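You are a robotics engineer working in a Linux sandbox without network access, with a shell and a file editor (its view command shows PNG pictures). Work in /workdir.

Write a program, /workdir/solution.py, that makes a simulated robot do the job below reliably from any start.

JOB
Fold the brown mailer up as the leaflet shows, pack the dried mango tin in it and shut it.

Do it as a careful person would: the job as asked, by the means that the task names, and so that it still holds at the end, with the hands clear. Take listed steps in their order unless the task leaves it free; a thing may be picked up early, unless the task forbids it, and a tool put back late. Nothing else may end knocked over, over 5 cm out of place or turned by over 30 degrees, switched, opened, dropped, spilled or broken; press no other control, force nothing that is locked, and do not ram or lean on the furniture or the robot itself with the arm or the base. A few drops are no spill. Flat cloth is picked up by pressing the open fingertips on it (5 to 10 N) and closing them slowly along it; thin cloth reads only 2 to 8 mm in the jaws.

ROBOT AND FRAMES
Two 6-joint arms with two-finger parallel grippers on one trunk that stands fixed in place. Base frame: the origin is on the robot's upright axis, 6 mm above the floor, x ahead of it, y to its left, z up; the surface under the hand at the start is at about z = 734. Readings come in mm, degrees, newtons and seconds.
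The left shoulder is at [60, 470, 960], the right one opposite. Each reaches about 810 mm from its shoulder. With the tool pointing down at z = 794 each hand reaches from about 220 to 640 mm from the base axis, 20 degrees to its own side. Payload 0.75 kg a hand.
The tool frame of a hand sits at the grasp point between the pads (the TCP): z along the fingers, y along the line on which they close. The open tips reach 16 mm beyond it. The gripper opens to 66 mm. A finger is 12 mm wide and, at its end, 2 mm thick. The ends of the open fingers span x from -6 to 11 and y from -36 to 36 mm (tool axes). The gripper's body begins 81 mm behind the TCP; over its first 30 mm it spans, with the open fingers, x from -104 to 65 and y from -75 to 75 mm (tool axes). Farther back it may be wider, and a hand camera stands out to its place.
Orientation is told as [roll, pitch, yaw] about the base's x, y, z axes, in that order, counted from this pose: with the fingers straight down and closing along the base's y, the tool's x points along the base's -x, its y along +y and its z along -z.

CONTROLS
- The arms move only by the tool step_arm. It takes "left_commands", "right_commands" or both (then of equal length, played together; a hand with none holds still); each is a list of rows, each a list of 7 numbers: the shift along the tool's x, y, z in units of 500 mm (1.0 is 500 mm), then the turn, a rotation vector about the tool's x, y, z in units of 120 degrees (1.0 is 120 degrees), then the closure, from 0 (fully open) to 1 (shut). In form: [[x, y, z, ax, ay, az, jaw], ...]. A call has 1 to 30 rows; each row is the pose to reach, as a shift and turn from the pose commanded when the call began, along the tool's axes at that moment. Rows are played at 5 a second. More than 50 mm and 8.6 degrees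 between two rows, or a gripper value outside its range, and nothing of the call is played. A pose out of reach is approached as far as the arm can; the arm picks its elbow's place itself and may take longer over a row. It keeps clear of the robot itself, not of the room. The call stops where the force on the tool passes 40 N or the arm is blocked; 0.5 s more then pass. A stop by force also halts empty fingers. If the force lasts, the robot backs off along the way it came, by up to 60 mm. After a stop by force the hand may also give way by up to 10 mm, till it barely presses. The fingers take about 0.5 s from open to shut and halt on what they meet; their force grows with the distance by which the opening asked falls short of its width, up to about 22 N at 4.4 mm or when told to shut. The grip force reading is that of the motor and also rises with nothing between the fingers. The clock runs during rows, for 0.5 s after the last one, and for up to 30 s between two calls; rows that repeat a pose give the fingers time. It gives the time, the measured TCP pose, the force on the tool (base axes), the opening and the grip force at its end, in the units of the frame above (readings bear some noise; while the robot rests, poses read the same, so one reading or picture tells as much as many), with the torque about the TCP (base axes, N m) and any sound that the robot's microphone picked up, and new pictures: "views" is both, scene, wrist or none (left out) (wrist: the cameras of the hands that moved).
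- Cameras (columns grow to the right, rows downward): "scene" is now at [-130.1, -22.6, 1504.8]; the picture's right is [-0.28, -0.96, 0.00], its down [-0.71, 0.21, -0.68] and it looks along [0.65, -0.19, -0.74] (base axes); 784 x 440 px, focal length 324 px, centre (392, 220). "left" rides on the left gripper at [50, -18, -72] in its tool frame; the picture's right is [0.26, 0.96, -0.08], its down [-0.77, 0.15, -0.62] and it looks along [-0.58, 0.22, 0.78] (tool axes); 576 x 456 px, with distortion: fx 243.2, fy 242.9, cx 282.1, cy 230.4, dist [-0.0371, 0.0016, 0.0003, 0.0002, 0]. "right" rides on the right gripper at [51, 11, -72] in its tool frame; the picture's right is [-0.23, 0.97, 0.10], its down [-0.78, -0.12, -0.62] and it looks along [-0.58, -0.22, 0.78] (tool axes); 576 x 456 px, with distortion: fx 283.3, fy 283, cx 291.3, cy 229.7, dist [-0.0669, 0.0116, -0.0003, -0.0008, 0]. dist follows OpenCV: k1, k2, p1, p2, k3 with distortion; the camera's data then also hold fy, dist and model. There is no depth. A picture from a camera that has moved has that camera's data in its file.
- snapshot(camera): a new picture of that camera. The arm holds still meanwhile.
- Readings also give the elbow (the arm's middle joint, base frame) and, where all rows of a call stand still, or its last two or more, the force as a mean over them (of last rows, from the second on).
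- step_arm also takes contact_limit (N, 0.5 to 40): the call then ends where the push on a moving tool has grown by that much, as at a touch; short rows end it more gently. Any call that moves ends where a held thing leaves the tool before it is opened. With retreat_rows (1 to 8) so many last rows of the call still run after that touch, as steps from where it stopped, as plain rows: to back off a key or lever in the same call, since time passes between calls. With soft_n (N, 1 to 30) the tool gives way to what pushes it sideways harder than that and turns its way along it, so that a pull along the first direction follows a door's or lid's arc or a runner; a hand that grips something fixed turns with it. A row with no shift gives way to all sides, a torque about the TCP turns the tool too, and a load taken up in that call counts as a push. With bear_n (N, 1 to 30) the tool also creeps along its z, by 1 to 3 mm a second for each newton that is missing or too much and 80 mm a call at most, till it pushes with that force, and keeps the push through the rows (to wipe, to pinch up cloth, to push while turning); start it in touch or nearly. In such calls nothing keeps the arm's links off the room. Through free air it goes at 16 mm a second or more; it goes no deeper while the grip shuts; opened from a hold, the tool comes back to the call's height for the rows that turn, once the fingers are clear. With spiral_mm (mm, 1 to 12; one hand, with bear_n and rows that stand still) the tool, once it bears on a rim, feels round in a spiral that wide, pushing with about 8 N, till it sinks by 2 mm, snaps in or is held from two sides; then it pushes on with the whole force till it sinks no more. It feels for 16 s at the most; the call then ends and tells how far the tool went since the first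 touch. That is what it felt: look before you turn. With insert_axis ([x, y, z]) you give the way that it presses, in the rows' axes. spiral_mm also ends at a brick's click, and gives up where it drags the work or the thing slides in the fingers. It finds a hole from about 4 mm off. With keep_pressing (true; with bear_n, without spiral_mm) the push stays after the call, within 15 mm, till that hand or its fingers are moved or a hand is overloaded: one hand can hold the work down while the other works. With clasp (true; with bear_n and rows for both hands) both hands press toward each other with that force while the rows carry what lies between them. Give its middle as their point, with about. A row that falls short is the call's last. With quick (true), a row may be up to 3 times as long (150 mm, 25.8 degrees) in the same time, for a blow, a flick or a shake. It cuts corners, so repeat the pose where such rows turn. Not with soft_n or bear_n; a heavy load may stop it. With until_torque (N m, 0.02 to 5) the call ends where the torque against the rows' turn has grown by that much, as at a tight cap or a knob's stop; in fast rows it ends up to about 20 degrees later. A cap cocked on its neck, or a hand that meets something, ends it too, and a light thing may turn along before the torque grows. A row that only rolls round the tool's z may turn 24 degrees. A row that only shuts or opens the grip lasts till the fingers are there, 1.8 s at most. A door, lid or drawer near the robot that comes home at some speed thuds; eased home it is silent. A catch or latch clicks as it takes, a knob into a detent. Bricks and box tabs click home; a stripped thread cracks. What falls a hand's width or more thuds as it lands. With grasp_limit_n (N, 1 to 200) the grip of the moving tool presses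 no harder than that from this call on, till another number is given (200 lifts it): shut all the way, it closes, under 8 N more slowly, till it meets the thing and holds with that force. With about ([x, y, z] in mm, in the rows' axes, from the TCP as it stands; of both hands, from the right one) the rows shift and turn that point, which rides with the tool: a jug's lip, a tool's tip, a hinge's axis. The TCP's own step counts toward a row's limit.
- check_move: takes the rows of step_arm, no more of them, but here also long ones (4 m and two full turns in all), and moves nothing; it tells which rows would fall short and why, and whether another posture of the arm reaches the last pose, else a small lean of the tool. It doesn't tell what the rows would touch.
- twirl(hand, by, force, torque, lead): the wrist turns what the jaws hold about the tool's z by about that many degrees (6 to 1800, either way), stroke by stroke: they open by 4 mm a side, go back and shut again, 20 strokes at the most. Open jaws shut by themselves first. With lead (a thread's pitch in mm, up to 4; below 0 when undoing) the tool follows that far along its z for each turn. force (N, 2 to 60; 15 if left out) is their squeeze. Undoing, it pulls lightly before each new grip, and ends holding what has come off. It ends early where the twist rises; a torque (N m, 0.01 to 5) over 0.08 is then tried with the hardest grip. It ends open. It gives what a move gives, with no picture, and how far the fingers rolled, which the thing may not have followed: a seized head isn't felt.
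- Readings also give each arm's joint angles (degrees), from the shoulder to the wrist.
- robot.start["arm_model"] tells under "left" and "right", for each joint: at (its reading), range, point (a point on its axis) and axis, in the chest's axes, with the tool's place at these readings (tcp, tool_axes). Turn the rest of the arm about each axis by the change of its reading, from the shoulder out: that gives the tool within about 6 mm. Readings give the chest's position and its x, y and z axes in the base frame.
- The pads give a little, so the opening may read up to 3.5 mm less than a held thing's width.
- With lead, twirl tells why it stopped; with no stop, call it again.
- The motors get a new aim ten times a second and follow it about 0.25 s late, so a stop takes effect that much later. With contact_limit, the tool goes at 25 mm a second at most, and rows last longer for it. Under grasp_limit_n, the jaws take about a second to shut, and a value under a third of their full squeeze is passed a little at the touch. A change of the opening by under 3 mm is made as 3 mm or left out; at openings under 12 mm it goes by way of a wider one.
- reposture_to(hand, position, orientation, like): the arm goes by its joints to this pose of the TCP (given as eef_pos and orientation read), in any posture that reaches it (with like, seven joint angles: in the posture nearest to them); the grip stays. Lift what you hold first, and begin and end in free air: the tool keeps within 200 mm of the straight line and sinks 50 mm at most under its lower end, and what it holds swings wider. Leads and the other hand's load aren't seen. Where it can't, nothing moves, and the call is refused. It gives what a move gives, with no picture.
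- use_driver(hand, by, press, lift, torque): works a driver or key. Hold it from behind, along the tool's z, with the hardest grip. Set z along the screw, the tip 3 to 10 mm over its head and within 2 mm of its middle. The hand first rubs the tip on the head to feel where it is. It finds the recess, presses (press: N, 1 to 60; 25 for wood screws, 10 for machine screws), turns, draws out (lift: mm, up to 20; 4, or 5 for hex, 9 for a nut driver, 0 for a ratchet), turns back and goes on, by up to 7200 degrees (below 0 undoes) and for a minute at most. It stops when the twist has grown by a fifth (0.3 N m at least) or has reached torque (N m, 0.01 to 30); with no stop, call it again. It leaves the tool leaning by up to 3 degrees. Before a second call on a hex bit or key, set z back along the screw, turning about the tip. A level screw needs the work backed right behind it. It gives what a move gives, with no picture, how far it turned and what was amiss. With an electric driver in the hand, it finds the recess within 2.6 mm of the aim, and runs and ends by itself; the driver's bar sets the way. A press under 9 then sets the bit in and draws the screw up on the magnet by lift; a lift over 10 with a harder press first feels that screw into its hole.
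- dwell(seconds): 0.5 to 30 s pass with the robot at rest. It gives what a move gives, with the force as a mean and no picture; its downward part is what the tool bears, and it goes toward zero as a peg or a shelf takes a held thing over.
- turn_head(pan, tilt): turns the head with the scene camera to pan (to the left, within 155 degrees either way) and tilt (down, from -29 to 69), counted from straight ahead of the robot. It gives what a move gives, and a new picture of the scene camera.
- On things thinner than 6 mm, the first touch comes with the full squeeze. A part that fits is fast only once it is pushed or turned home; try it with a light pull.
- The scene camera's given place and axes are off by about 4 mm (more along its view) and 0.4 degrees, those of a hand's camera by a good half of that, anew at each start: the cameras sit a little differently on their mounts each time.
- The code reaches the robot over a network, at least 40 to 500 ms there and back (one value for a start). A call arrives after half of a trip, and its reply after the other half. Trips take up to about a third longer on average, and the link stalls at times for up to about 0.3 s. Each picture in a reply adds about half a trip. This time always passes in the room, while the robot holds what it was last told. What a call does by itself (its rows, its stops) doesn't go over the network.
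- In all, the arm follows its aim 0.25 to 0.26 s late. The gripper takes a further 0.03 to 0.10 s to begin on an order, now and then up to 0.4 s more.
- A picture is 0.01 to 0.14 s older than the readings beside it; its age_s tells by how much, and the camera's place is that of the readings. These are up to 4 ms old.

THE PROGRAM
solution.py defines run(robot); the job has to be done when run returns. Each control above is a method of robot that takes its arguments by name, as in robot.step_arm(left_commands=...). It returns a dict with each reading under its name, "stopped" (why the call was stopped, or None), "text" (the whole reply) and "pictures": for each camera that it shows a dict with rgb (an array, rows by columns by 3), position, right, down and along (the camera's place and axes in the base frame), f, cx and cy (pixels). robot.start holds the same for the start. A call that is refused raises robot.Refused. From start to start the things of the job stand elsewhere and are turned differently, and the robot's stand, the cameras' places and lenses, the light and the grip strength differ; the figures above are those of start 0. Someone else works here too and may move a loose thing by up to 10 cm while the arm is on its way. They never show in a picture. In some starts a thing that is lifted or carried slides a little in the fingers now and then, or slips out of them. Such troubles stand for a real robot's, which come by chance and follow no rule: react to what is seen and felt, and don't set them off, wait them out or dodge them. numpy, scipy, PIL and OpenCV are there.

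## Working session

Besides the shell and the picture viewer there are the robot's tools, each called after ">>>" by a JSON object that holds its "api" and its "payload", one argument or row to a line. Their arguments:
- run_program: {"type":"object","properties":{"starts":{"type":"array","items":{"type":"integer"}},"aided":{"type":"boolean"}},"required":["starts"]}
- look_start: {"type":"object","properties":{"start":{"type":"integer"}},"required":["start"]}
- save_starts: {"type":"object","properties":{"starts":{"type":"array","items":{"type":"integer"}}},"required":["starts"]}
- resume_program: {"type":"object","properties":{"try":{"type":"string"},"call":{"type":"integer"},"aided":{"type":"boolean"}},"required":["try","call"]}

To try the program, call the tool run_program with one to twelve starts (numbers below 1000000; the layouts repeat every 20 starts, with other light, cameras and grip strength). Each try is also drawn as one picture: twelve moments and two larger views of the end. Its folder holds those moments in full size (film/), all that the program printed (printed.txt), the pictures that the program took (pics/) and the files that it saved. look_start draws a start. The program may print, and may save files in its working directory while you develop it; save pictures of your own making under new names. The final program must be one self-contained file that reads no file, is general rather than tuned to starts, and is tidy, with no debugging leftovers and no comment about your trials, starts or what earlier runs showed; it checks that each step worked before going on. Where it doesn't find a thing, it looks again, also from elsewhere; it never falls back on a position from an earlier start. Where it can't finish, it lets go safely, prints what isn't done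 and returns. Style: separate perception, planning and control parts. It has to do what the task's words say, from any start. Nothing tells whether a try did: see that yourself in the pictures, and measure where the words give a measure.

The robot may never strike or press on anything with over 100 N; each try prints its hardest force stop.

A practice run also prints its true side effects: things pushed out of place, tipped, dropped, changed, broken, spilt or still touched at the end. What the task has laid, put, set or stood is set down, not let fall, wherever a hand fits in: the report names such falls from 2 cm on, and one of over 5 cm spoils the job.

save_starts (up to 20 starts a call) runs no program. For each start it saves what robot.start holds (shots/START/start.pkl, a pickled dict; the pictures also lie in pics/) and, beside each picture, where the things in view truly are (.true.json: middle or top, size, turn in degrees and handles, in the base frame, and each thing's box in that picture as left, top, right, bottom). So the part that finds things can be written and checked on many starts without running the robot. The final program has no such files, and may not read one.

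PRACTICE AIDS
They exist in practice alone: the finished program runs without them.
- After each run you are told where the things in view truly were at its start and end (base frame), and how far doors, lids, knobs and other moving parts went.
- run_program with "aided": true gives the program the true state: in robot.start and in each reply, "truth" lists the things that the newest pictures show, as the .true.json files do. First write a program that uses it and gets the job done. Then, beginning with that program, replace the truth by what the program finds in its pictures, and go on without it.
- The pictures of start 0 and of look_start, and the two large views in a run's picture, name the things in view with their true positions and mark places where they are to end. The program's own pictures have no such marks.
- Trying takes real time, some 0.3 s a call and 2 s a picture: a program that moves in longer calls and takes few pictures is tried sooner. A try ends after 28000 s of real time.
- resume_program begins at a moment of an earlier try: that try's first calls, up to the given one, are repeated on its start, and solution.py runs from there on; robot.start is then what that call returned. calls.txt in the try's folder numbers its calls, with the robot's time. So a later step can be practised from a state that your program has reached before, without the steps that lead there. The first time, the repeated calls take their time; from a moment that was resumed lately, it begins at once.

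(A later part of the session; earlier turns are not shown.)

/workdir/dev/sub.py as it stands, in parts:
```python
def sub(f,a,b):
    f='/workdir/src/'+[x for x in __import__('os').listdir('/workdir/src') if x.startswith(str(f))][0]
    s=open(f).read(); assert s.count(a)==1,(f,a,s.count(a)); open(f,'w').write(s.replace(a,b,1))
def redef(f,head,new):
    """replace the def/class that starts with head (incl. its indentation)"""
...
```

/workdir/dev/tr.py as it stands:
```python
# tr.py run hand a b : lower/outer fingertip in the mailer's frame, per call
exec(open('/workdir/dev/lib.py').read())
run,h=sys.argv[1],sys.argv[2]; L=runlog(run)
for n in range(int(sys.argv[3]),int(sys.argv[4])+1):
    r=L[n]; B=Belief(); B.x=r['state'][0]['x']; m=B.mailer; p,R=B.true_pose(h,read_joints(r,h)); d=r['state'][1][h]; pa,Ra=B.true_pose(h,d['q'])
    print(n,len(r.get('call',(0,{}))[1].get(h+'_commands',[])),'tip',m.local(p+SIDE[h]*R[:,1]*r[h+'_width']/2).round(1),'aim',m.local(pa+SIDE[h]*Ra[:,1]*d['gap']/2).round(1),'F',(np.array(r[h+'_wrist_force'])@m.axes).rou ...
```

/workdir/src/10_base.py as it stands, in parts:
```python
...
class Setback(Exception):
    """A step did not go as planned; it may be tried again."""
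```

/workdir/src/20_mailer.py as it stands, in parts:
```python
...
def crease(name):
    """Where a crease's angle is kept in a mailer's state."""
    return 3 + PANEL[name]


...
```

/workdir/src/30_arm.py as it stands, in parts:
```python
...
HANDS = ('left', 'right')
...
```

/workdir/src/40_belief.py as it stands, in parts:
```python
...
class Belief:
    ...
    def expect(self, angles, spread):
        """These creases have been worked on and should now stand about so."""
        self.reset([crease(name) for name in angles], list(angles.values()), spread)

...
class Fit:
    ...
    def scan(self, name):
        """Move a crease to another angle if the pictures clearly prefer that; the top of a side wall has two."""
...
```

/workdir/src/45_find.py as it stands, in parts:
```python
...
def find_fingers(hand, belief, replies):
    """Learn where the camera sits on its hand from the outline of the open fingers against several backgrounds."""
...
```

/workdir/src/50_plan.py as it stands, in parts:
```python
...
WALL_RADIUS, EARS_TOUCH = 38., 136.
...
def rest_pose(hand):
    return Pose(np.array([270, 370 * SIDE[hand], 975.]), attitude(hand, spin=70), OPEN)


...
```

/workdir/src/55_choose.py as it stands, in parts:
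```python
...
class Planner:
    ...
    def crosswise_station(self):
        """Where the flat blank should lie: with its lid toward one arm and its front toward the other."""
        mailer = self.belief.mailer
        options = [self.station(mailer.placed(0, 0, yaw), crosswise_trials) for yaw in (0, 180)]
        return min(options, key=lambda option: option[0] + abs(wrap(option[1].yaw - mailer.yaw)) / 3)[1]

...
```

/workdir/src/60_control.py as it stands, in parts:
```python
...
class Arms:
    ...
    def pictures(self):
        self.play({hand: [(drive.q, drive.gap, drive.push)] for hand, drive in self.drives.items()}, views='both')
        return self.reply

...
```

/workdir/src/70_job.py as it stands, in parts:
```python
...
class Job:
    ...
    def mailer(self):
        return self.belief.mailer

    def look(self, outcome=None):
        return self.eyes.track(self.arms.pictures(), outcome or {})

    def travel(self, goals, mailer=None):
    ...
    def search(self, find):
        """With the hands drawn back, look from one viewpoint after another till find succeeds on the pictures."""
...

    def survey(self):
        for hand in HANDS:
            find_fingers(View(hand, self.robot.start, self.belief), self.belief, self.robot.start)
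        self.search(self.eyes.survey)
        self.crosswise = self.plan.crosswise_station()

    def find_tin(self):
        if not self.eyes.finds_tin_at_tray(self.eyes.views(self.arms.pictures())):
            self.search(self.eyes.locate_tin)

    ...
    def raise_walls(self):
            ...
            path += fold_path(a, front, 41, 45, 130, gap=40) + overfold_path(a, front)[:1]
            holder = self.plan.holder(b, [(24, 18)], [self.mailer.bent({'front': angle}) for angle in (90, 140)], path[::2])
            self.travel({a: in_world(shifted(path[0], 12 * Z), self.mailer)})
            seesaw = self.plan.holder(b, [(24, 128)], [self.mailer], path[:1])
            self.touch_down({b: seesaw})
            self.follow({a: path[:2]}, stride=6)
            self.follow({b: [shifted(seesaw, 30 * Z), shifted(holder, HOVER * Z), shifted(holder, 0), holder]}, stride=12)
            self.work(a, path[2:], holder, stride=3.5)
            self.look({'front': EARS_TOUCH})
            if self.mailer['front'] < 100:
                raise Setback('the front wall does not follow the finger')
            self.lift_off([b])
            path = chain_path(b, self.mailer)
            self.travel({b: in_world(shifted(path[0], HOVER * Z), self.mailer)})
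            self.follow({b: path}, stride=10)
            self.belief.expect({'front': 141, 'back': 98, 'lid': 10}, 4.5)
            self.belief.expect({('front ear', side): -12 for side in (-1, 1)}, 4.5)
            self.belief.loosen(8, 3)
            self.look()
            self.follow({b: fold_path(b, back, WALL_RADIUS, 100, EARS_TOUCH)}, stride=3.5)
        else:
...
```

```bash
cd /workdir && cat src/40_belief.py src/47_eyes.py
```

```text
# ======================================================================================
# Perception: one Gaussian belief over the mailer and the errors of arms and cameras
# ======================================================================================
FIELD_NODES = grid([220, 400, 580], [-100, 80, 260, 440], [740, 920, 1100])
N_TOOL = 15 + 3 * len(FIELD_NODES) + 6


def error_basis(hand, q):
    """How the true fingertip pose differs from the read one: a known part, and a matrix for the unknowns."""
    chain = Chain(hand, q)
    by_joint = np.hstack([chain.levers * RAD, chain.axes]).T
    shift = np.eye(6)[:, :3]
    by_stand = np.hstack([np.cross(np.eye(3), chain.tip - SHOULDER[hand]) * RAD, np.eye(3)]).T
    by_length = shift @ np.stack([chain.upper[:, 2], chain.fore[:, 2], chain.R[:, 2]], 1)
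    field = unit(np.exp(-(norm(chain.tip * [1, SIDE[hand], 1] - FIELD_NODES, axis=1) / 200) ** 2))
    basis = np.hstack([by_joint * [.4, .15, .15, 1.6, 1.6, 2.5], by_stand * .15, by_length * 2, shift * 3,
                       np.kron(shift, field) * 2.8, np.diag([.9, .9, .9, .3, .3, .3])])
    wrist_load = -np.cross(chain.axes[4], chain.R @ [-.059, 0, .76])[2]
    return -.45 * wrist_load * by_joint[:, 4], basis


class Belief:
    def __init__(self):
        sizes = [('mailer', N_MAILER), ('scene', 6)] + [(hand, N_TOOL) for hand in HANDS]
        sizes += [((hand, 'mount'), 6) for hand in HANDS]
        ends = np.cumsum([size for _, size in sizes])
        self.part = {name: np.arange(end - size, end) for (name, size), end in zip(sizes, ends)}
        self.x, self.P = np.zeros(ends[-1]), np.eye(ends[-1])
        self.last_tip = {hand: np.zeros(3) for hand in HANDS}
        self.site = self.tin = self.tin_at_tray = self.tin_aloft = None

    @property
    def mailer(self):
        return Mailer(self.x)

    def tin_frame(self):
        """The middle of the tin's bottom and its axes, on the table, at the tray or in a hand; None if unknown."""
        if self.tin is not None:
            return Pose(np.r_[self.tin[:2], self.x[2]], about(Z, self.tin[2]))
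        if self.tin_at_tray is not None:
            middle, axes = tin_frames(self.tin_at_tray)
            return in_world(Pose(middle - axes[:, 2] * TIN[2] / 2, axes), self.mailer)
        return self.tin_aloft

    def twin(self):
        other = copy(self)
        other.x, other.P = self.x.copy(), self.P.copy()
        return other

    def reset(self, index, value, spread):
        self.x[index] = value
        self.P[index, :] = self.P[:, index] = 0
        self.P[index, index] = np.square(spread)

    def expect(self, angles, spread):
        """These creases have been worked on and should now stand about so."""
        self.reset([crease(name) for name in angles], list(angles.values()), spread)

    def loosen(self, shift, yaw, bend=0):
        """The mailer may have slid by about this much, and creases that are bent may have given."""
        spreads = np.r_[shift, shift, 0, yaw, bend * np.clip(abs(self.x[4:N_MAILER]) / 10, .1, 1)]
        self.P[:N_MAILER, :N_MAILER] += np.diag(spreads ** 2)

    def arm_error(self, hand, q):
        known, basis = error_basis(hand, q)
        return known + basis @ self.x[self.part[hand]]

    def true_pose(self, hand, q):
        chain, error = Chain(hand, q), self.arm_error(hand, q)
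        return chain.tip + error[:3], turn(error[3:]) @ chain.R

    def arrive(self, hand, q):
        """The part of an arm's error that holds only nearby fades as the hand travels."""
        tip, local = Chain(hand, q).tip, self.part[hand][-6:]
        kept = .9 * np.exp(-.5 * (norm(tip - self.last_tip[hand]) / 60) ** 2)
        self.last_tip[hand] = tip
        self.x[local] *= kept
        self.P[local, :] *= kept
        self.P[:, local] *= kept
        self.P[local, local] += 1 - kept ** 2

    def camera_error(self, name, position, q):
        """The shift and turn of a camera as a known part plus a matrix times x, and the point of turning."""
        matrix = np.zeros((6, len(self.x)))
        if name == 'scene':
            matrix[:, self.part[name]] = np.diag([5, 5, 5, .45, .45, .45])
            return np.zeros(6), matrix, position
        chain = Chain(name, q)
        known, matrix[:, self.part[name]] = error_basis(name, q)
        lever = np.cross(chain.R.T, chain.tip - position).T * RAD
        matrix[:, self.part[name, 'mount']] = np.block([[chain.R * 2.6, lever * .25], [0 * chain.R, chain.R * .25]])
        return known, matrix, chain.tip

    def absorb(self, H, information, pull):
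        """Take in a measurement of H @ x, given by its information matrix and the pull of its residuals."""
        PH = self.P @ H.T
        gain = PH @ np.linalg.inv(np.eye(len(H)) + information @ H @ PH)
        self.x += gain @ pull
        self.P -= gain @ information @ PH.T
        self.P = (self.P + self.P.T) / 2

    def touch(self, hand, q, height):
        """The fingertips are known to be this high over the table."""
        self.arrive(hand, q)
        H = np.zeros((1, len(self.x)))
        H[0, 2], H[0, self.part[hand]] = -1, error_basis(hand, q)[1][2]
        miss = height - (self.true_pose(hand, q)[0][2] - self.x[2])
        self.absorb(H, np.eye(1), np.array([miss]))


def sample(image, pixels):
    pixels = np.clip(pixels, -9, 9999).astype(np.float32).reshape((-1,) + pixels.shape[-2:])
    return cv2.remap(image, pixels[..., 0], pixels[..., 1], cv2.INTER_LINEAR, borderMode=cv2.BORDER_REPLICATE)


def slopes(image, blur):
    image = cv2.GaussianBlur(image, (0, 0), blur)
    return np.dstack([cv2.Sobel(image, -1, 1, 0), cv2.Sobel(image, -1, 0, 1)]) / 8


def steepness(slope, normals):
    across = np.maximum(dot(slope, normals), 0)
    return np.tanh(across) * (across ** 2 / (dot(slope, slope) + 1e-6)) ** 2


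class View:
    """One picture, its camera as the belief corrects it, and what of the robot may be in the way."""

    def __init__(self, name, reply, belief):
        self.name, self.data = name, reply['pictures'][name]
        self.rgb = self.data['rgb'].astype(np.float32)
        self.size = np.array(self.rgb.shape[1::-1])
        self.white = np.percentile(self.rgb[::4, ::4, :2].mean(2), 97)
        self.logs, self.fields = np.log(self.rgb + .15 * self.white), {}
        red, green, blue = cv2.split(self.logs)
        self.cues = {'redness': red - green, 'warmth': red - blue, 'lightness': (red + green) / 2}
        joints = {hand: read_joints(reply, hand) for hand in HANDS}
        self.known, self.matrix, self.pivot = belief.camera_error(name, np.array(self.data['position']),
                                                                  joints.get(name))
        self.correct(self.known + self.matrix @ belief.x)
        self.solids = [(np.zeros(3), np.eye(3), DECK)]
        if tin := belief.tin_frame():
            self.solids.append((tin.p, tin.R, TIN_BOX + [[-6], [6]]))
        for hand, q in joints.items():
            boxes, chain = hand_boxes(hand, reply[hand + '_width']), Chain(hand, q)
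            boxes = boxes[:8] + [[-2], [2]] if hand == name else boxes + [[-4], [4]]
            self.solids.append((*belief.true_pose(hand, q), boxes))
            if hand != name:
                self.solids.append((chain.elbow, chain.fore, np.array([[[-35, -45, -30], [35, 45, 300]]])))

    def correct(self, error):
        R = turn(error[3:])
        self.eye = self.pivot + R @ (self.data['position'] - self.pivot) + error[:3]
        self.axes = R @ np.stack([self.data[key] for key in ('right', 'down', 'along')], 1)

    def project(self, points):
        data, local = self.data, (points - self.eye) @ self.axes
        depth = np.maximum(local[..., 2], .5 * norm(local[..., :2], axis=-1) + 1e-6)
        x, y = local[..., 0] / depth, local[..., 1] / depth
        k1, k2, p1, p2, k3 = data.get('dist', np.zeros(5))
        r = x * x + y * y
        swell = 1 + r * (k1 + r * (k2 + r * k3)) + 2 * (p1 * y + p2 * x)
        return np.stack([(x * swell + p2 * r) * data['f'] + data['cx'],
                         (y * swell + p1 * r) * data.get('fy', data['f']) + data['cy']], -1)

    def inside(self, pixels):
        return ((pixels > 3) & (pixels < self.size - 4)).all(-1)

    def sees(self, points):
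        seen = self.inside(self.project(points))
        for p, R, boxes in self.solids:
            seen[seen] = ~box_hides((self.eye - p) @ R, (points[seen] - p) @ R, boxes)
        return seen

    def slope(self, cue, pixels, blur):
        """The gradient of a cue, scaled to the height of the step that would give it."""
        if (cue, blur) not in self.fields:
            self.fields[cue, blur] = slopes(self.cues[cue], blur) * 2.5 * np.hypot(blur, 1)
        return sample(self.fields[cue, blur], pixels).reshape(pixels.shape) * self.inside(pixels)[..., None]

    def card_edge(self, pixels, normals, rim, blur):
        """0 to 1: a fall in redness across the mailer's rim, a change in lightness across its other edges."""
        fall, change = self.slope('redness', pixels, blur) / -.10, self.slope('lightness', pixels, blur) / .15
        return steepness(np.where(rim[..., None], fall, change * np.sign(dot(change, normals))[..., None]), normals)

    def orange_edge(self, points, along, blur):
        """0 to 1: how clearly the tin's orange ends at these points, lying to the left of the directions along."""
        pixels = self.project(points)
        normals = unit(self.project(points + along) - pixels)[..., ::-1] * [1, -1]
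        return steepness(self.slope('warmth', pixels, blur) / .3, normals)


class Edges:
    """The edges of the mailer that one view should show."""

    def __init__(self, view, mailer, chosen=slice(None)):
        panels = EDGE_PANEL[chosen]
        points, faces = mailer.locate(panels, EDGE_POINT[chosen]), mailer.R[panels][:, :, 2]
        outward = apply(mailer.R[panels], EDGE_NORMAL[chosen])
        along, rays = np.cross(faces, outward), unit(points - view.eye)
        aside = unit(np.cross(along, rays))
        aside *= np.sign(dot(aside, outward))[:, None]
        points = points + faces * np.sign(dot(faces, aside))[:, None] * CARD / 2
        seen = view.sees(points) & (abs(dot(along, rays)) < .95)
        panels, points, along, aside, faces = (part[seen] for part in (panels, points, along, aside, faces))
        distance = norm(points - view.eye, axis=1)
        pixel = distance[:, None] / view.data['f']
        near, behind = mailer.cast(view.eye, unit(points + aside * .5 - view.eye))
        far, _ = mailer.cast(view.eye, unit(points + aside * (1.5 + 2 * pixel) - view.eye))
        rim = np.isinf(near) & np.isinf(far)
        step = np.isfinite(near) & (near > distance - 5) & (abs(dot(mailer.R[behind][:, :, 2], faces)) < .9)
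        keep = rim | step
        self.panels, self.points, self.rim = panels[keep], points[keep], rim[keep]
        self.pixels = view.project(self.points)
        flow = view.project(self.points[:, None] + np.eye(3)) - self.pixels[:, None]
        self.normals = unit(np.einsum('ni,nij->nj', along[keep], flow))[:, ::-1] * [1, -1]
        self.normals *= np.sign(dot(self.normals, np.einsum('ni,nij->nj', aside[keep], flow)))[:, None]
        self.gain = apply(flow, self.normals)

    def jacobian(self, view, mailer):
        """How far each edge moves across itself, in pixels, with the mailer's state and the camera's error."""
        every = np.arange(len(PANELS))
        axes, pivots = apply(mailer.R, AXES), mailer.locate(every, PIVOTS)
        axes[0] = Z
        bends = dot(np.cross(axes, self.points[:, None] - pivots), self.gain[:, None]) * MOVED_BY[self.panels]
        return (np.hstack([self.gain, bends * RAD]),
                -np.hstack([self.gain, np.cross(self.points - view.pivot, self.gain) * RAD]))

    def search(self, view, reach):
        """For each edge, where across it the picture's three best edges within reach lie, and their strength."""
        steps = np.arange(-reach.max() - 1, reach.max() + 1.1, .5 if reach.max() < 9 else 1)
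        pixels = self.pixels[:, None] + steps[:, None] * self.normals[:, None]
        strength = view.card_edge(pixels, self.normals[:, None], self.rim[:, None], 1.)
        a, b, c = strength[:, :-2], strength[:, 1:-1], strength[:, 2:]
        places = steps[1:-1] + (steps[1] - steps[0]) * np.clip(.5 * (a - c) / np.minimum(a - 2 * b + c, -1e-9), -1, 1)
        peaks = b * ((b >= a) & (b > c) & (b > .3) & (abs(places) <= reach[:, None]))
        best = np.argsort(-peaks, 1)[:, :3]
        return np.take_along_axis(places, best, 1), np.take_along_axis(peaks, best, 1)


class Fit:
    """Brings the mailer's state and the cameras' errors into line with the pictures of one moment."""

    def __init__(self, belief, views, angles):
        self.belief, self.views = belief.twin(), views
        self.H = np.vstack([np.eye(len(belief.x))[:N_MAILER]] + [view.matrix for view in views])
        self.suppose(angles, 6)
        self.y = self.prior.copy()
        self.information, self.quality = np.zeros_like(self.spread), 0.

    def suppose(self, angles, spread):
        belief = self.belief
        belief.expect(angles, spread)
        self.prior = self.H @ belief.x + np.concatenate([np.zeros(N_MAILER)] + [view.known for view in self.views])
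        self.spread = self.H @ belief.P @ self.H.T

    def arrange(self):
        for view, error in zip(self.views, self.y[N_MAILER:].reshape(-1, 6)):
            view.correct(error)
        return Mailer(self.y)

    def slide(self, shifts, yaws, blur):
        """Move the mailer to the best of a grid of places."""
        mailer, moves = self.arrange(), grid(shifts, shifts, [0])
        scores = np.zeros((len(yaws), len(moves)))
        for view, (k, yaw) in product(self.views, enumerate(yaws)):
            edges = Edges(view, mailer.placed(*mailer.origin[:2], mailer.yaw + yaw), slice(None, None, 2))
            rim = edges.rim
            if rim.any():
                pixels = view.project(edges.points[rim] + moves[:, None])
                width = max(1., round(blur * np.median(norm(edges.gain[rim], axis=1))))
                scores[k] += (view.card_edge(pixels, edges.normals[rim], rim[rim], width) - .15).sum(1)
        k, i = np.unravel_index(scores.argmax(), scores.shape)
        self.y[:4] += np.r_[moves[i], yaws[k]]
        return scores[k, i]

    def score(self, mailer):
        """Edges that the pictures show count for this state of the mailer, and those they lack against it."""
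        total = 0.
        for view in self.views:
            edges = Edges(view, mailer)
            if len(edges.points):
                strength = edges.search(view, 1 + norm(edges.gain, axis=1))[1][:, 0]
                total += (strength - np.where(edges.rim, .45, .3)).sum()
        return total

    def scan(self, name):
        """Move a crease to another angle if the pictures clearly prefer that; the top of a side wall has two."""
        names = [('top', name[1]), ('inner', name[1])] if name[0] in ('top', 'inner') else [name]
        mailer, angles = self.arrange(), np.arange(-40 if PANELS[PANEL[name]].parent else 0, 115, 2.)
        scores = [self.score(mailer.bent(dict.fromkeys(names, angle))) for angle in angles]
        best = angles[np.argmax(scores)]
        better = max(scores) > self.score(mailer) + 8
        if better:
            self.y[[crease(name) for name in names]] = best
            self.suppose(dict.fromkeys(names, best), 3)
            self.refine((.5, .2, 0, 0))
        return better

    def refine(self, scales=(1, .6, .35, .2, .1, 0, 0)):
        stiffness = np.linalg.inv(self.spread)
        for scale in scales:
            mailer, parts = self.arrange(), []
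            for k, view in enumerate(self.views):
                edges = Edges(view, mailer)
                if len(edges.points):
                    J = np.zeros((len(edges.points), len(self.y)))
                    J[:, :N_MAILER], J[:, N_MAILER + 6 * k:N_MAILER + 6 * k + 6] = edges.jacobian(view, mailer)
                    noise = np.hypot(.4, np.where(edges.rim, .4, 1.) * norm(edges.gain, axis=1))
                    slack = scale * np.minimum(np.sqrt(dot(J @ self.spread, J)), 16)
                    parts.append((J, noise, slack, edges.rim, *edges.search(view, 2.5 * (slack + noise) + 1)))
            if not parts:
                return
            J, noise, slack, rim, places, strength = (np.concatenate(part) for part in zip(*parts))
            step, rows = np.zeros(len(self.y)), np.arange(len(J))
            for narrowing in (1.5, 1, .7, .5, .4):
                width = 1.5 * noise + narrowing * slack
                fitness = strength / (1 + ((places - (J @ step)[:, None]) / width[:, None]) ** 2) ** 2
                pick = fitness.argmax(1)
                weight = fitness[rows, pick] * np.where(rim, .25, .1) / (noise ** 2 + (.1 * slack) ** 2)
                self.information = (J.T * weight) @ J
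                step = np.linalg.solve(self.information + stiffness,
                                       (J.T * weight) @ places[rows, pick] - stiffness @ (self.y - self.prior))
            self.y += step
        found = fitness[rows, pick] > .12
        self.quality = found[rim].sum() / (rim.sum() + 5)
        self.arrange()

    def commit(self, belief):
        pull = (self.information + np.linalg.inv(self.spread)) @ (self.y - self.prior)
        belief.x, belief.P = self.belief.x, self.belief.P
        belief.absorb(self.H, self.information, pull)


class Eyes:
    """Keeps the belief up to date from the pictures of all three cameras."""

    def __init__(self, belief):
        self.belief = belief

    def views(self, reply):
        for hand in HANDS:
            self.belief.arrive(hand, read_joints(reply, hand))
        return [View(name, reply, self.belief) for name in ('scene',) + HANDS]

    def survey(self, reply):
        """Find the flat blank, the table, the leaflet and the tin with nothing known before."""
        belief, views = self.belief, self.views(reply)
        x, y, yaw = find_blank(views[0], TABLE_HEIGHT)
        creases = np.zeros(N_MAILER - 4)
        belief.reset(belief.part['mailer'], np.r_[x, y, TABLE_HEIGHT, yaw, creases], np.r_[12, 10, 14, 3, creases + .3])
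        for chosen in (views[:1], views):
            fit = Fit(belief, chosen, {})
            fit.refine()
            if fit.quality < .45:
                raise Setback('the flat mailer is not to be seen')
            fit.commit(belief)
        belief.site = Site(views, belief.mailer)
        belief.tin = find_tin(views, belief.mailer, belief.site.free)

    def finds_tin_at_tray(self, views):
        mailer = self.belief.mailer
        self.belief.tin_at_tray = find_tin_at_tray(views, mailer) if mailer['outer', 1] > 80 else None
        return self.belief.tin_at_tray is not None

    def locate_tin(self, reply):
        """Find the tin at the tray, or else on the table."""
        belief = self.belief
        belief.tin = None
        views = self.views(reply)
        if not self.finds_tin_at_tray(views):
            belief.tin = find_tin(views, belief.mailer, belief.site.free)
            if belief.tin is None:
                raise Setback('the tin is not to be seen')

    def explain(self, views, outcome, share, reach):
        """Fit the mailer on the guess that this share of the outcome came about and it slid no farther than reach."""
        belief = self.belief.twin()
        belief.loosen(reach / 2, reach / 6)
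        fit = Fit(belief, views, {name: share * angle + (1 - share) * belief.x[crease(name)] for name, angle in outcome.items()})
        if reach:
            step = np.sqrt(reach * .3)
            fit.slide(np.arange(-reach, reach + 1, step), np.arange(-reach, reach + 1, 1.5 * step) / 3, step * .6)
        fit.refine((.6, .35, .2, .1, 0, 0) if reach else (1, .6, .35, .2, .1, 0, 0))
        changes = [fit.scan(name) for name in outcome if name[0] != 'top' and fit.quality > .35]
        return fit, not any(changes)

    def track(self, reply, outcome, reaches=(0, 30, 120)):
        """Find the mailer again and measure the creases that were to be bent to the angles in outcome."""
        views, fits = self.views(reply), []
        for reach in reaches:
            for share in (1, 0, .5) if outcome else (1,):
                fit, steady = self.explain(views, outcome, share, reach)
                fits.append((fit.score(fit.arrange()) + 8 * (share == 1), fit))
                if steady and fit.quality > .78:
                    break
            fit = max(fits, key=lambda entry: entry[0])[1]
            if fit.quality > .65:
                break
        if fit.quality < .5:
            raise Setback('the mailer is not where it should be')
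        fit.commit(self.belief)
        return fit
```

```bash
cd /workdir && cat src/60_control.py && sed -n 1,70p src/45_find.py && cat dev/full.py dev/mk.sh
```

```text
# ======================================================================================
# Control
# ======================================================================================
JOINT_STIFFNESS = np.array([60, 275, 275, 78, 110, 10.4]) * 1000 * RAD
JOINT_SAG = np.array([0, -1.18, -.12, 0, 0, 0])
JOINT_FRICTION = np.array([.08, .85, .33, .2, .2, .2])
FIRM_PUSH = 17.5
ROWS_PER_CALL, ROW_TURN = 30, 5.6


def tool_axes(orientation):
    return Rotation.from_euler('xyz', orientation, degrees=True).as_matrix() * [-1, 1, -1]


def read_joints(reply, hand):
    return np.delete(np.array(reply[hand + '_joint angles'], float), 2)


def blend(a, b, share):
    return Pose(a.p + (b.p - a.p) * share, turn(turn_between(a.R, b.R) * share) @ a.R,
                a.gap + (b.gap - a.gap) * share, a.push + (b.push - a.push) * share)


class Drive:
    """Turns the wanted joint angles of one soft arm into the rows that bring it there."""

    def __init__(self, hand, reply):
        self.hand, self.gap = hand, float(reply[hand + '_width'])
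        self.anchor(reply)
        self.assume(self.q + .8 * JOINT_SAG)

    def assume(self, q):
        """Note that the robot's own aim is the pose of these joint angles."""
        chain = Chain(self.hand, q)
        self.sent = chain.tcp, chain.R

    def anchor(self, reply):
        self.q, self.push = read_joints(reply, self.hand), np.zeros(3)
        self.sense = self.load = np.zeros(6)
        self.sent = np.array(reply[self.hand + '_eef_pos'], float), tool_axes(reply[self.hand + '_orientation'])

    def realign(self, reply):
        """In free air the arm rests where it is wanted; if not, the robot holds another aim than the one sent."""
        q = read_joints(reply, self.hand)
        wanted, found = Chain(self.hand, self.q), Chain(self.hand, q)
        astray = norm(found.tip - wanted.tip) > 9 or norm(turn_between(wanted.R, found.R)) > 2.5
        if astray:
            self.q = q
            self.assume(q + JOINT_SAG + JOINT_FRICTION * self.sense)
        return astray

    def rows(self, steps):
        """Each joint is told to go farther by its sag, its share of the push and, unless it bears firmly, its friction."""
        (p, R), rows = self.sent, []
        for q, self.gap, self.push in steps:
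            load = Chain(self.hand, q).levers @ self.push / JOINT_STIFFNESS
            self.sense = np.clip(self.sense + (q + load - self.q - self.load) / .06, -1, 1)
            self.sense *= norm(self.push) < FIRM_PUSH
            self.q, self.load = q, load
            self.assume(q + JOINT_SAG + JOINT_FRICTION * self.sense + load)
            rows.append(np.r_[(self.sent[0] - p) @ R / 500, turn_between(R, self.sent[1]) @ R / 120,
                              np.clip(1 - self.gap / OPEN, 0, 1)].tolist())
        return rows


class Arms:
    """Moves the true fingertips, as the belief places them."""

    def __init__(self, robot, belief):
        self.robot, self.belief, self.reply = robot, belief, robot.start
        self.drives = {hand: Drive(hand, robot.start) for hand in HANDS}
        self.clicks = 0

    def aim(self, hand):
        drive = self.drives[hand]
        return Pose(*self.belief.true_pose(hand, drive.q), drive.gap, drive.push)

    def actual(self, hand):
        return Pose(*self.belief.true_pose(hand, read_joints(self.reply, hand)), self.reply[hand + '_width'])

    def joints(self, hand, pose, near=None):
        """The joint readings at which the hand truly has this pose."""
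        p, R = pose.p, pose.R
        for _ in range(3):
            q, spare = solve_joints(hand, p, R)
            if near is not None:
                q = min(q, flipped_wrist(q), key=lambda option: abs(option - near).sum())
            error = self.belief.arm_error(hand, q)
            p, R = pose.p - error[:3], turn(-error[3:]) @ pose.R
        if spare < 0:
            raise Setback(f'out of reach of the {hand} arm')
        return q

    def move(self, paths, stride=30, twist=ROW_TURN, **options):
        """Go through poses on straight lines, the hands in step; stride and twist are per row."""
        poses = {hand: self.aim(hand) for hand in paths}
        joints = {hand: self.drives[hand].q for hand in paths}
        steps = {hand: [] for hand in paths}
        for k in range(max(map(len, paths.values()))):
            legs = {hand: (poses[hand], path[min(k, len(path) - 1)]) for hand, path in paths.items()}
            count = 1 + int(max(max(norm(b.p - a.p) / stride, norm(turn_between(a.R, b.R)) / twist,
                                    norm(b.push - a.push) / 4, abs(b.gap - a.gap) / 20)
                                for a, b in legs.values()))
            for (hand, (a, b)), i in product(legs.items(), range(count)):
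                poses[hand] = pose = blend(a, b, (i + 1) / count)
                joints[hand] = self.joints(hand, pose, joints[hand])
                steps[hand].append((joints[hand], pose.gap, pose.push))
        self.play(steps, **options)

    def swing(self, routes, retries=2):
        """Go through free air by the joints; a route lists joint angles with openings."""
        steps = {hand: [] for hand in routes}
        for hand, route in routes.items():
            q, gap = self.drives[hand].q, self.drives[hand].gap
            for goal, goal_gap in route:
                links = [Chain(hand, q + (goal - q) * share) for share in np.linspace(0, 1, 9)]
                count = 1 + int(8 * max(max(norm(b.tcp - a.tcp) / 32, norm(turn_between(a.R, b.R)) / ROW_TURN,
                                            abs(goal - q).max() / 120) for a, b in zip(links, links[1:])))
                steps[hand] += [(q + (goal - q) * share, gap + (goal_gap - gap) * share, np.zeros(3))
                                for share in np.arange(1, count + 1) / count]
                q, gap = goal, goal_gap
        self.play(steps)
        astray = {hand: route[-1:] for hand, route in routes.items() if self.drives[hand].realign(self.reply)}
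        if astray and not retries:
            raise Setback('an arm does not arrive')
        if astray:
            self.swing(astray, retries - 1)

    def bears(self, hand):
        """Whether something holds the fingertips up from where the motors would take them."""
        drive = self.drives[hand]
        return Chain(hand, read_joints(self.reply, hand)).tip[2] - Chain(hand, drive.q + drive.load).tip[2] > 2.5

    def land(self, poses):
        """Lower the fingertips till they bear on what lies at these poses, and learn their height from it."""
        depths = dict.fromkeys(poses, 4)
        while max(depths.values()) < 20:
            self.move({hand: [shifted(pose, -depths[hand] * Z)] for hand, pose in poses.items()}, stride=9)
            floating = [hand for hand in poses if not self.bears(hand)]
            if not floating:
                for hand, pose in poses.items():
                    if self.actual(hand).p[2] > pose.p[2] + 10:
                        raise Setback(f'the {hand} hand came down on something')
                for hand, height in [(hand, pose.p[2] - self.belief.x[2]) for hand, pose in poses.items()]:
                    self.belief.touch(hand, read_joints(self.reply, hand), height)
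                return
            depths.update({hand: depths[hand] + 3 for hand in floating})
        raise Setback('the fingers found nothing to bear on')

    def pictures(self):
        self.play({hand: [(drive.q, drive.gap, drive.push)] for hand, drive in self.drives.items()}, views='both')
        return self.reply

    def play(self, steps, pause=0, laden=False, **options):
        """Send the steps in as few calls as may be, and carry on where a call ends early for a harmless reason."""
        length = max(map(len, steps.values())) + pause
        steps = {hand: rows + rows[-1:] * (length - len(rows)) for hand, rows in steps.items()}
        first = 0
        while first < length:
            for hand, rows in steps.items():
                options[hand + '_commands'] = copy(self.drives[hand]).rows(rows[first:first + ROWS_PER_CALL])
            try:
                self.reply = self.robot.step_arm(**options)
            except self.robot.Refused as refusal:
                raise Setback(f'a move was refused ({refusal})') from refusal
            self.clicks += str(self.reply.get('heard')).count('click')
            reason = self.reply['stopped']
            short = re.search(r'out of reach.*?row (\d+).*?(?:short by ([\d.]+) mm|$)', self.reply['text'], re.M)
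            last = re.search(r'row (\d+)', reason) if reason else short
            played = int(last.group(1)) if last else ROWS_PER_CALL
            for hand, rows in steps.items():
                self.drives[hand].rows(rows[first:first + played])
            wanted = {hand: (drive.q, drive.gap, drive.push) for hand, drive in self.drives.items()}
            for hand in HANDS if reason else ():
                self.drives[hand].anchor(self.reply)
            first += played
            if reason and 'left the tool' in reason and not laden:
                self.play({hand: [(self.drives[hand].q * (1 - share) + q * share, gap, push * share) for share in (.25, .5, .75, 1)]
                           for hand, (q, gap, push) in wanted.items()})
            elif reason or short and float(short.group(2) or 99) > 9:
                raise Setback(f'the move was {reason or "out of reach"}')


# ======================================================================================
# Perception: finding things from scratch
# ======================================================================================
TABLE_HEIGHT = 740
CELL = 5
MAP_X, MAP_Y = np.arange(50, 1100, CELL), np.arange(-750, 800, CELL)
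TIN, LABEL = np.array([120, 56, 34.]), np.array([102, 45, 34.])
TIN_RIM = np.vstack([grid(np.linspace(-.38, .38, 5), [-.5], [1]) @ about(Z, angle) for angle in (0, 90, 180, 270)])
TIN_RIM_ALONG = np.cross(Z, np.round(TIN_RIM * 1.1))
TIN_BOX = np.array([[[-.5, -.5, 0], [.5, .5, 1]]]) * TIN
LEAFLET = np.array([[(0, -210, -50), (195, 210, 130)], [(45, -210, 130), (150, 210, 270)]], float)
FINGER_EDGES = np.array([[(-13.6, 2.3, -25), (-4.85, 0, 0)], [(-4.85, 0, 0), (4.85, 0, 0)],
                         [(4.85, 2.5, 0), (9.9, 13.3, -25)]])


def grown(mask, radius):
    return cv2.dilate(np.uint8(mask), cv2.getStructuringElement(cv2.MORPH_ELLIPSE, (2 * radius + 1,) * 2)) > 0


def map_points(height):
    return grid(MAP_X, MAP_Y, [height]).reshape(len(MAP_X), len(MAP_Y), 3)


def read_map(table_map, points):
    cells = (points[..., 1::-1] - [MAP_Y[0], MAP_X[0]]) / CELL
    return sample(table_map, np.atleast_2d(cells)).reshape(points.shape[:-1])


def from_above(view, height):
    """The picture's log colours on the map of the table, and which cells it shows."""
    points = map_points(height)
    return sample(view.logs, view.project(points)), view.sees(points.reshape(-1, 3)).reshape(points.shape[:2])


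def finger_scores(view, reply, shifts, blur):
    """0 to 1 for each shift of a hand's camera and each finger: how clearly the picture shows its outline."""
    hand, shares = view.name, np.linspace(.15, .85, 8)[:, None]
    edges = FINGER_EDGES + Y * reply[hand + '_width'] / 2
    edges = np.vstack([edges, edges * [1, -1, 1]])
    local = (edges[:, :1] + (edges[:, 1:] - edges[:, :1]) * shares).reshape(-1, 3)
    R = tool_axes(reply[hand + '_orientation'])
    points = reply[hand + '_eef_pos'] + (local + TIP) @ R.T
    view.correct(np.zeros(6))
    along = view.project(points + .01 * np.repeat(edges[:, 1] - edges[:, 0], 8, 0) @ R.T) - view.project(points)
    normals = unit(along)[:, ::-1] * [1, -1] * np.sign(local[:, 1:2])
    slope = view.slope('lightness', view.project(points - (shifts @ R.T)[:, None]), blur)
    return np.maximum(steepness(3 * slope, normals), .7 * steepness(-3 * slope, normals)).reshape(len(shifts), 2, -1).mean(2)


def find_fingers(hand, belief, replies):
    """Learn where the camera sits on its hand from the outline of the open fingers against several backgrounds."""
    views, shift = [View(hand, reply, belief) for reply in replies], np.zeros(3)
    for step, count, blur in ((1.2, 8, 2.), (.5, 4, 1.), (.15, 4, 1.)):
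        trials = shift + grid(*[np.arange(-count, count + 1) * step] * 3)
        scores = np.mean([finger_scores(view, reply, trials, blur) for view, reply in zip(views, replies)], 0)
        scores = np.sqrt(scores.prod(1)) - dot(trials, trials) / 3000
        shift = trials[scores.argmax()]
    if scores.max() > .3:
        H, mount = np.zeros((3, len(belief.x))), belief.part[hand, 'mount']
        H[:, mount] = tool_axes(replies[0][hand + '_orientation']).T @ views[0].matrix[:3, mount]
        belief.absorb(H, np.eye(3) / .5 ** 2, (shift - H @ belief.x) / .5 ** 2)
    return scores.max(), shift


def redder_than_table(view, height, margin):
    """A map that is 1 where the picture is clearly redder than the table, -1 on the table, 0 if unknown."""
    logs, seen = from_above(view, height)
    seen &= logs[..., 1] < max(view.logs[..., 1].max() - .05, np.median(logs[seen, 1]) + .1)
    redness = logs[..., 0] - logs[..., 1]
    ahead = seen & (norm(map_points(0) - [420, 0, 0], axis=-1) < 350)
ATTEMPTS=8
def main(j):
    if not RESUME: j.survey()
    j.complete()
    print('\nSTEP END',[s.name for s in j.undone()])
#!/bin/bash
# usage: mk.sh [run call] < experiment
cd /workdir/dev; (cat ../src/*.py truth.py harness.py; if [ -n "$1" ]; then echo "RESUME=('$1',$2)"; else echo RESUME=None; fi; cat -) > ../solution.py; python3 -c "exec(open('../solution.py').read())"
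```

```bash
cd /workdir && cat runs/118_start142/printed.txt | tail -30; cat dev/sub.py; ls dev
```

```text
#166 601s look q0.86 [405 12 736 y-92] fr83 ba65 li(-9) tu70 fe-91 be-86 o-19 fe+87 be+91 | [405 13 737 y-93 t0] fr83 ba64 li(-8) tu68 o-20 fe+87 be+89
#167 604s r(104,37,33)e(0,2,-2)w35 F(-3,2,4) | [405 13 741 y-93 t5] fr83 ba64 li(-8) fe-90 o-20 fe+87 be+89
#168 606s r(87,38,30)e(0,2,-4)w2 F(3,-1,5) | [405 12 741 y-93 t4] fr83 ba64 li(-8) fe-90 o-20 fe+87 be+92
#169 608s r(88,26,21)e(1,2,-2)w2 F(-7,5,0) | [405 12 737 y-94 t0] fr83 ba82 li(-8) fe-90 o-20 fe+87 be+91
#170 610s r(89,25,19)e(1,0,-4)w2 F(4,-3,18) | [405 12 737 y-94 t0] fr83 ba84 li(-11) fe-90 o-20 fe+87 be+91
#171 611s look q0.80 [405 11 736 y-94] fr83 ba83 li(-9) tu70 fe-91 be-86 o-19 fe+87 be+91 | [405 12 737 y-94 t0] fr83 ba84 li(-11) fe-90 o-20 fe+87 be+91
#172 618s r(86,27,18)e(0,0,-5)w2 F(-3,2,15) | [405 12 737 y-94 t0] fr83 ba85 li(-12) fe-90 o-20 fe+87 be+91
#173 619s look q0.81 [405 11 736 y-94] fr83 ba84 li(-9) tu70 fe-91 be-86 o-19 fe+87 be+92 | [405 12 737 y-94 t0] fr83 ba85 li(-12) fe-90 o-20 fe+87 be+91
                                                                                                                                                                                                                                                                                                                                                                                                                                                                                                                                                                                                                                                                                                                                                                                                                                                                                                                                                                                                                                                                                                                                                                                                                                                                                                                                              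                                                                                                                                                                                                                                                                                                                                                                                                                                                                                                                                                                                                                                                                                                                                                                                                                                                                                                                                                                                                                                                                                                                                                                                                                                                      
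def sub(f,a,b):
    f='/workdir/src/'+[x for x in __import__('os').listdir('/workdir/src') if x.startswith(str(f))][0]
    s=open(f).read(); assert s.count(a)==1,(f,a,s.count(a)); open(f,'w').write(s.replace(a,b,1))
def redef(f,head,new):
    """replace the def/class that starts with head (incl. its indentation)"""
    import re
    f='/workdir/src/'+[x for x in __import__('os').listdir('/workdir/src') if x.startswith(str(f))][0]
    L=open(f).read().split('\n'); I=[i for i,l in enumerate(L) if l.startswith(head)]; assert len(I)==1,(head,I); i=I[0]
    ind=len(head)-len(head.lstrip()); j=i+1
    while j<len(L) and (not L[j].strip() or len(L[j])-len(L[j].lstrip())>ind): j+=1
    while not L[j-1].strip(): j-=1
    if not new:
        while j<len(L) and not L[j].strip(): j+=1
    open(f,'w').write('\n'.join(L[:i]+(new.strip('\n').split('\n') if new else [])+L[j:]))
base0.py
brief.py
camu.py
clamps.py
crop.py
ctl0.py
drops.py
e_back.py
e_side.py
exp0.py
fits.pkl
full.py
grasps.py
harness.py
kin0.py
last.sh
lib.py
maps.py
meanimg.py
mk.sh
model0.py
mont.py
outline.py
over.py
parks.py
pics.py
pre_side.py
resid.py
seg.sh
show.py
slips.py
st.py
steps.sh
sub.py
survey.py
t1.py
t10.py
t11.py
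t12.py
t13.py
t14.py
t15.py
t16.py
t2.py
t20.py
t21.py
t3.py
t4.py
t5.py
t6.py
t7.py
t8.py
t9.py
tin_in.py
tineval.py
tinset.py
tinshow.py
tintrace.py
tinview.py
tr.py
truth.py
variants.py
walls.py
```

```bash
cd /workdir && python3 - <<'E'
exec(open('/workdir/dev/sub.py').read())
sub(45,"""
    return scores.max(), shift
""","\n")
redef(70,'    def survey','''
    def survey(self):
        self.travel({hand: rest_pose(hand) for hand in HANDS})
        replies = [self.robot.start, self.arms.pictures()]
        for hand in HANDS:
            find_fingers(hand, self.belief, replies)
        self.search(self.eyes.survey)
        self.crosswise = self.plan.crosswise_station()
''')
E
cat dev/t21.py | head -60; cat dev/harness.py
```

```text
exec(open('/workdir/dev/lib.py').read())
j=job_at('087_start0',160); m=j.mailer
print(j.lengthwise.state[:4])
for lean,back,spin,v in ((45,10,0,0),(45,20,0,0),(45,25,0,-5),(40,30,0,0),(45,10,45,0),(45,10,70,0),(40,15,70,0),(35,10,70,0),(45,10,90,0),(45,0,70,0)):
  o=''
  for z in (80,55):
    p=Pose(np.array([-80,v,z]),attitude('left',90,lean,back,spin),0)
    w=in_world(p,m); o+=clearance('left',p,m,[('top',-1),('inner',-1),('outer',-1),('front ear',-1),('back ear',-1)])
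  print(lean,back,spin,v,o,solve_joints('left',w.p,w.R)[0].round(),round(j.plan.effort('left',[w])))
print('rolling')
for path in rolling_paths('left',-1):
  for p in path: print(p.p.round(),clearance('left',p,m,[('top',-1),('inner',-1),('outer',-1),('front ear',-1),('back ear',-1)]))
print('clamp')
for p in clamp_path('left',m,-1): print(p.p.round(),clearance('left',p,m,[('top',-1),('inner',-1),('outer',-1),('front ear',-1),('back ear',-1)]))
# ---------------- development harness (not part of the final program)
import pickle,os,sys,traceback,time
from copy import deepcopy
class Tap:
    verbose=False
    def __init__(s,robot,n=0): s._r=robot; s.start=robot.start; s.Refused=robot.Refused; s.n=n; s.log={}; s.keep(robot.start); s.job=None
    def keep(s,r): s.last=r; s.log[s.n]={**{k:v for k,v in r.items() if k not in('pictures','arm_model')},'v2':1,'v3':1,'pics':list(r.get('pictures') or [])}
    def snap(s):
        j=s.job
        if j:
            b=dict(j.belief.__dict__); b['P']=b['P'].copy(); b['x']=b['x'].copy(); b['last_tip']=dict(b['last_tip']); b['site']=b['site'] and b['site'].__dict__; b['tin_aloft']=None
            s.log[s.n]['state']=(b,{h:deepcopy(d.__dict__) for h,d in j.arms.drives.items()},{k:(('M',v.state) if isinstance(v,Mailer) else ('V',deepcopy(v))) for k,v in j.__dict__.items() if k not in('robot','belief','arms','eyes','plan') and not callable(v)})
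    def __getattr__(s,name):
        def f(**k):
            s.snap(); quiet=k.get('views')
            if Tap.verbose>=2 and name=='step_arm' and not quiet: k['views']='scene' if Tap.verbose==2 else 'both'
            r=getattr(s._r,name)(**k); s.n+=1; s.keep(r); s.log[s.n]['call']=(name,k)
            for l in r['text'].split('\n'):
                if any(w in l for w in('sound','heard','leant','out of reach','stopped','click')): print('   !',s.n,l[:170])
            if Tap.verbose and name=='step_arm' and not quiet:
                j=s.job; m=j.mailer
                def one(h):
                    p,R=j.belief.true_pose(h,read_joints(r,h)); w=r[h+'_width']; I=lambda v:','.join(str(int(round(x))) for x in v)
                    e=(p-j.belief.true_pose(h,s.aims[h])[0])@m.axes if h in s.__dict__.get('aims',{}) else 0*p
                    return f"{h[0]}({I(m.local(p+SIDE[h]*R[:,1]*w/2))})e({I(e)})w{w:.0f} F({I(np.array(r[h+'_wrist_force'])@m.axes)})"
                note(*[one(h) for h in HANDS if h+'_commands' in k ])
            return r
        return f
TAP=None
_rows=Drive.rows
def _rw(self,steps):
    if TAP and len(steps): TAP.__dict__.setdefault('aims',{})[self.hand]=steps[-1][0]
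    return _rows(self,steps)
Drive.rows=_rw
def note(*a):
    print(f"#{TAP.n} {TAP.last['time']:.0f}s",*a,'|',true_text(TAP.last))
def belief_text(m): return f"[{m.origin[0]:.0f} {m.origin[1]:.0f} {m.origin[2]+1.5:.0f} y{wrap(m.yaw):.0f}] "+' '.join(f'{short(n)}{m[n]:.0f}' if m[n]>0 else f'{short(n)}({m[n]:.0f})' for n in list(PANEL)[1:] if abs(m[n])>2)
_track=Eyes.track
def _tr(self,*a,**k):
    try: f=_track(self,*a,**k)
    except Setback as e: note('LOOK FAILED',e); raise
    note(f'look q{f.quality:.2f}',belief_text(self.belief.mailer)); return f
Eyes.track=_tr
_att=Job.attempt
def _at(self,step):
    print(f'STEP #{TAP.n} {TAP.last["time"]:.0f}s {step.name}'); _att(self,step)
    m=self.mailer; a=true_angles(TAP.last)
    print('  =>',true_text(TAP.last) if a else belief_text(m),'WRONG '*any(abs(m[n]-a[n])>9 for n in a)+' '.join(f'{short(n)}{m[n]:.0f}' for n in a if abs(m[n]-a[n])>9))
Job.attempt=_at
def restore(j,log,n):
    b,_,o=log[n]['state']; d=log[n-(0 if 'v2' in log[n] else 1)]['state'][1]; j.belief.__dict__.update(deepcopy(b))
    if b['site']: j.belief.site=Site.__new__(Site); j.belief.site.__dict__.update(b['site'])
    for h in HANDS:
        j.arms.drives[h].__dict__.update(d[h])
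        if 'v3' not in log[n]: dr=j.arms.drives[h]; dr.assume(dr.q+JOINT_SAG+JOINT_FRICTION*dr.sense+dr.load)
        if log[n]['stopped'] and 'v2' not in log[n]: j.arms.drives[h].anchor(log[n])
    for k,(t,v) in o.items(): setattr(j,k,Mailer(v) if t=='M' else v)
def run(robot):
    global TAP
    np.set_printoptions(suppress=True,precision=1,linewidth=200)
    TAP=Tap(robot,RESUME[1] if RESUME else 0)
    try:
        j=TAP.job=Job(TAP)
        if RESUME: restore(j,pickle.load(open(f'/workdir/runs/{RESUME[0]}/log.pkl','rb')),RESUME[1])
        main(j)
    except Exception: print(''.join(l+'\n' for l in traceback.format_exc().split('\n')[4:] if '^^' not in l))
    TAP.snap(); pickle.dump(TAP.log,open('log.pkl','wb')); print(' '*2500)
```

```bash
cd /workdir && python3 - <<'E'
exec(open('/workdir/dev/sub.py').read())
sub(40,'''    def scan(self, name):
        """Move a crease to another angle if the pictures clearly prefer that; the top of a side wall has two."""''','''    def scan(self, name, most):
        """Move a crease to another angle, up to most, if the pictures clearly prefer that; the top of a side wall has two."""''')
sub(40,"else 0, 115, 2.)","else 0, most, 2.)")
sub(47,"        changes = [fit.scan(name) for name in outcome if name[0] != 'top' and fit.quality > .35]",
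"""        changes = [fit.scan(name, max(angle, belief.x[crease(name)]) + 30)
                   for name, angle in outcome.items() if name[0] != 'top' and fit.quality > .35]""")
sub(70,"""            self.look({'front': EARS_TOUCH})
            if self.mailer['front'] < 100:
                raise Setback('the front wall does not follow the finger')
""","""            self.look({'front': EARS_TOUCH})
            if self.mailer['front'] < 60:
                raise Setback('the front wall does not follow the finger')
            self.belief.expect({'front': EARS_TOUCH}, 3)
""")
E
grep -n "front wall\|LOOK FAILED" runs/117_start148/printed.txt runs/117_start14[0-9]/printed.txt | cut -c1-220 | head -20; python3 dev/tr.py 2>&1 | tail -3; cat dev/clamps.py
```

```text
runs/117_start148/printed.txt:37:#95 296s LOOK FAILED the mailer is not where it should be | [417 75 748 y163 t0] fr141 ba4 li7 fe-(-14) fe+(-14)
runs/117_start142/printed.txt:24:Trying to raise the front and back walls: the front wall does not follow the finger.
runs/117_start142/printed.txt:30:Trying to raise the front and back walls: the front wall does not follow the finger.
runs/117_start145/printed.txt:20:Trying to raise the front and back walls: the front wall does not follow the finger.
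runs/117_start145/printed.txt:26:Trying to raise the front and back walls: the front wall does not follow the finger.
runs/117_start145/printed.txt:32:Trying to raise the front and back walls: the front wall does not follow the finger.
runs/117_start145/printed.txt:38:Trying to raise the front and back walls: the front wall does not follow the finger.
runs/117_start146/printed.txt:26:Trying to raise the front and back walls: the front wall does not follow the finger.
runs/117_start146/printed.txt:32:Trying to raise the front and back walls: the front wall does not follow the finger.
runs/117_start148/printed.txt:37:#95 296s LOOK FAILED the mailer is not where it should be | [417 75 748 y163 t0] fr141 ba4 li7 fe-(-14) fe+(-14)
    run,h=sys.argv[1],sys.argv[2]; L=runlog(run)
          ~~~~~~~~^^^
IndexError: list index out of range
exec(open('/workdir/dev/lib.py').read())
for run in sorted(os.listdir('runs'))[-int(sys.argv[1]):]:
    try: L=runlog(run)
    except Exception: continue
    T=open(f'runs/{run}/printed.txt').read(); out=[]
    def ang(n,k):
        for i in (0,-1,1,2,-2):
            a=true_angles(L[n+i]) if n+i in L else {}
            if k in a: return round(a[k])
        return '?'
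    ears=[int(x) for x in re.findall(r'STEP #(\d+) \d+s (?:fold the \w+ \w+ ear|get the left side)',T)]
    if not ears: continue
    out.append('ba '+' '.join(str(ang(n,'back')) for n in ears)+' fr '+str(ang(ears[-1],'front')))
    for n,s in re.findall(r'STEP #(\d+) \d+s roll the (\w+)',T)[:3]:
        n=int(n); s=-1 if s=='left' else 1; looks=[k for k in range(n+1,n+25) if k in L and len(L[k]['pics'])==3]; k=looks[2]
        out.append(f"| clamp {ang(looks[1],'back')} F{L[looks[1]][('right' if s<0 else 'left')+'_wrist_force'][2]:.0f} tip {ang(k,'back')} sq ba{ang(k+1,'back')} fr{ang(k+1,'front')} t{ang(k+1,('top',s))} >t{ang(k+3,('top',s))}")
    print(run[9:],*out)
```

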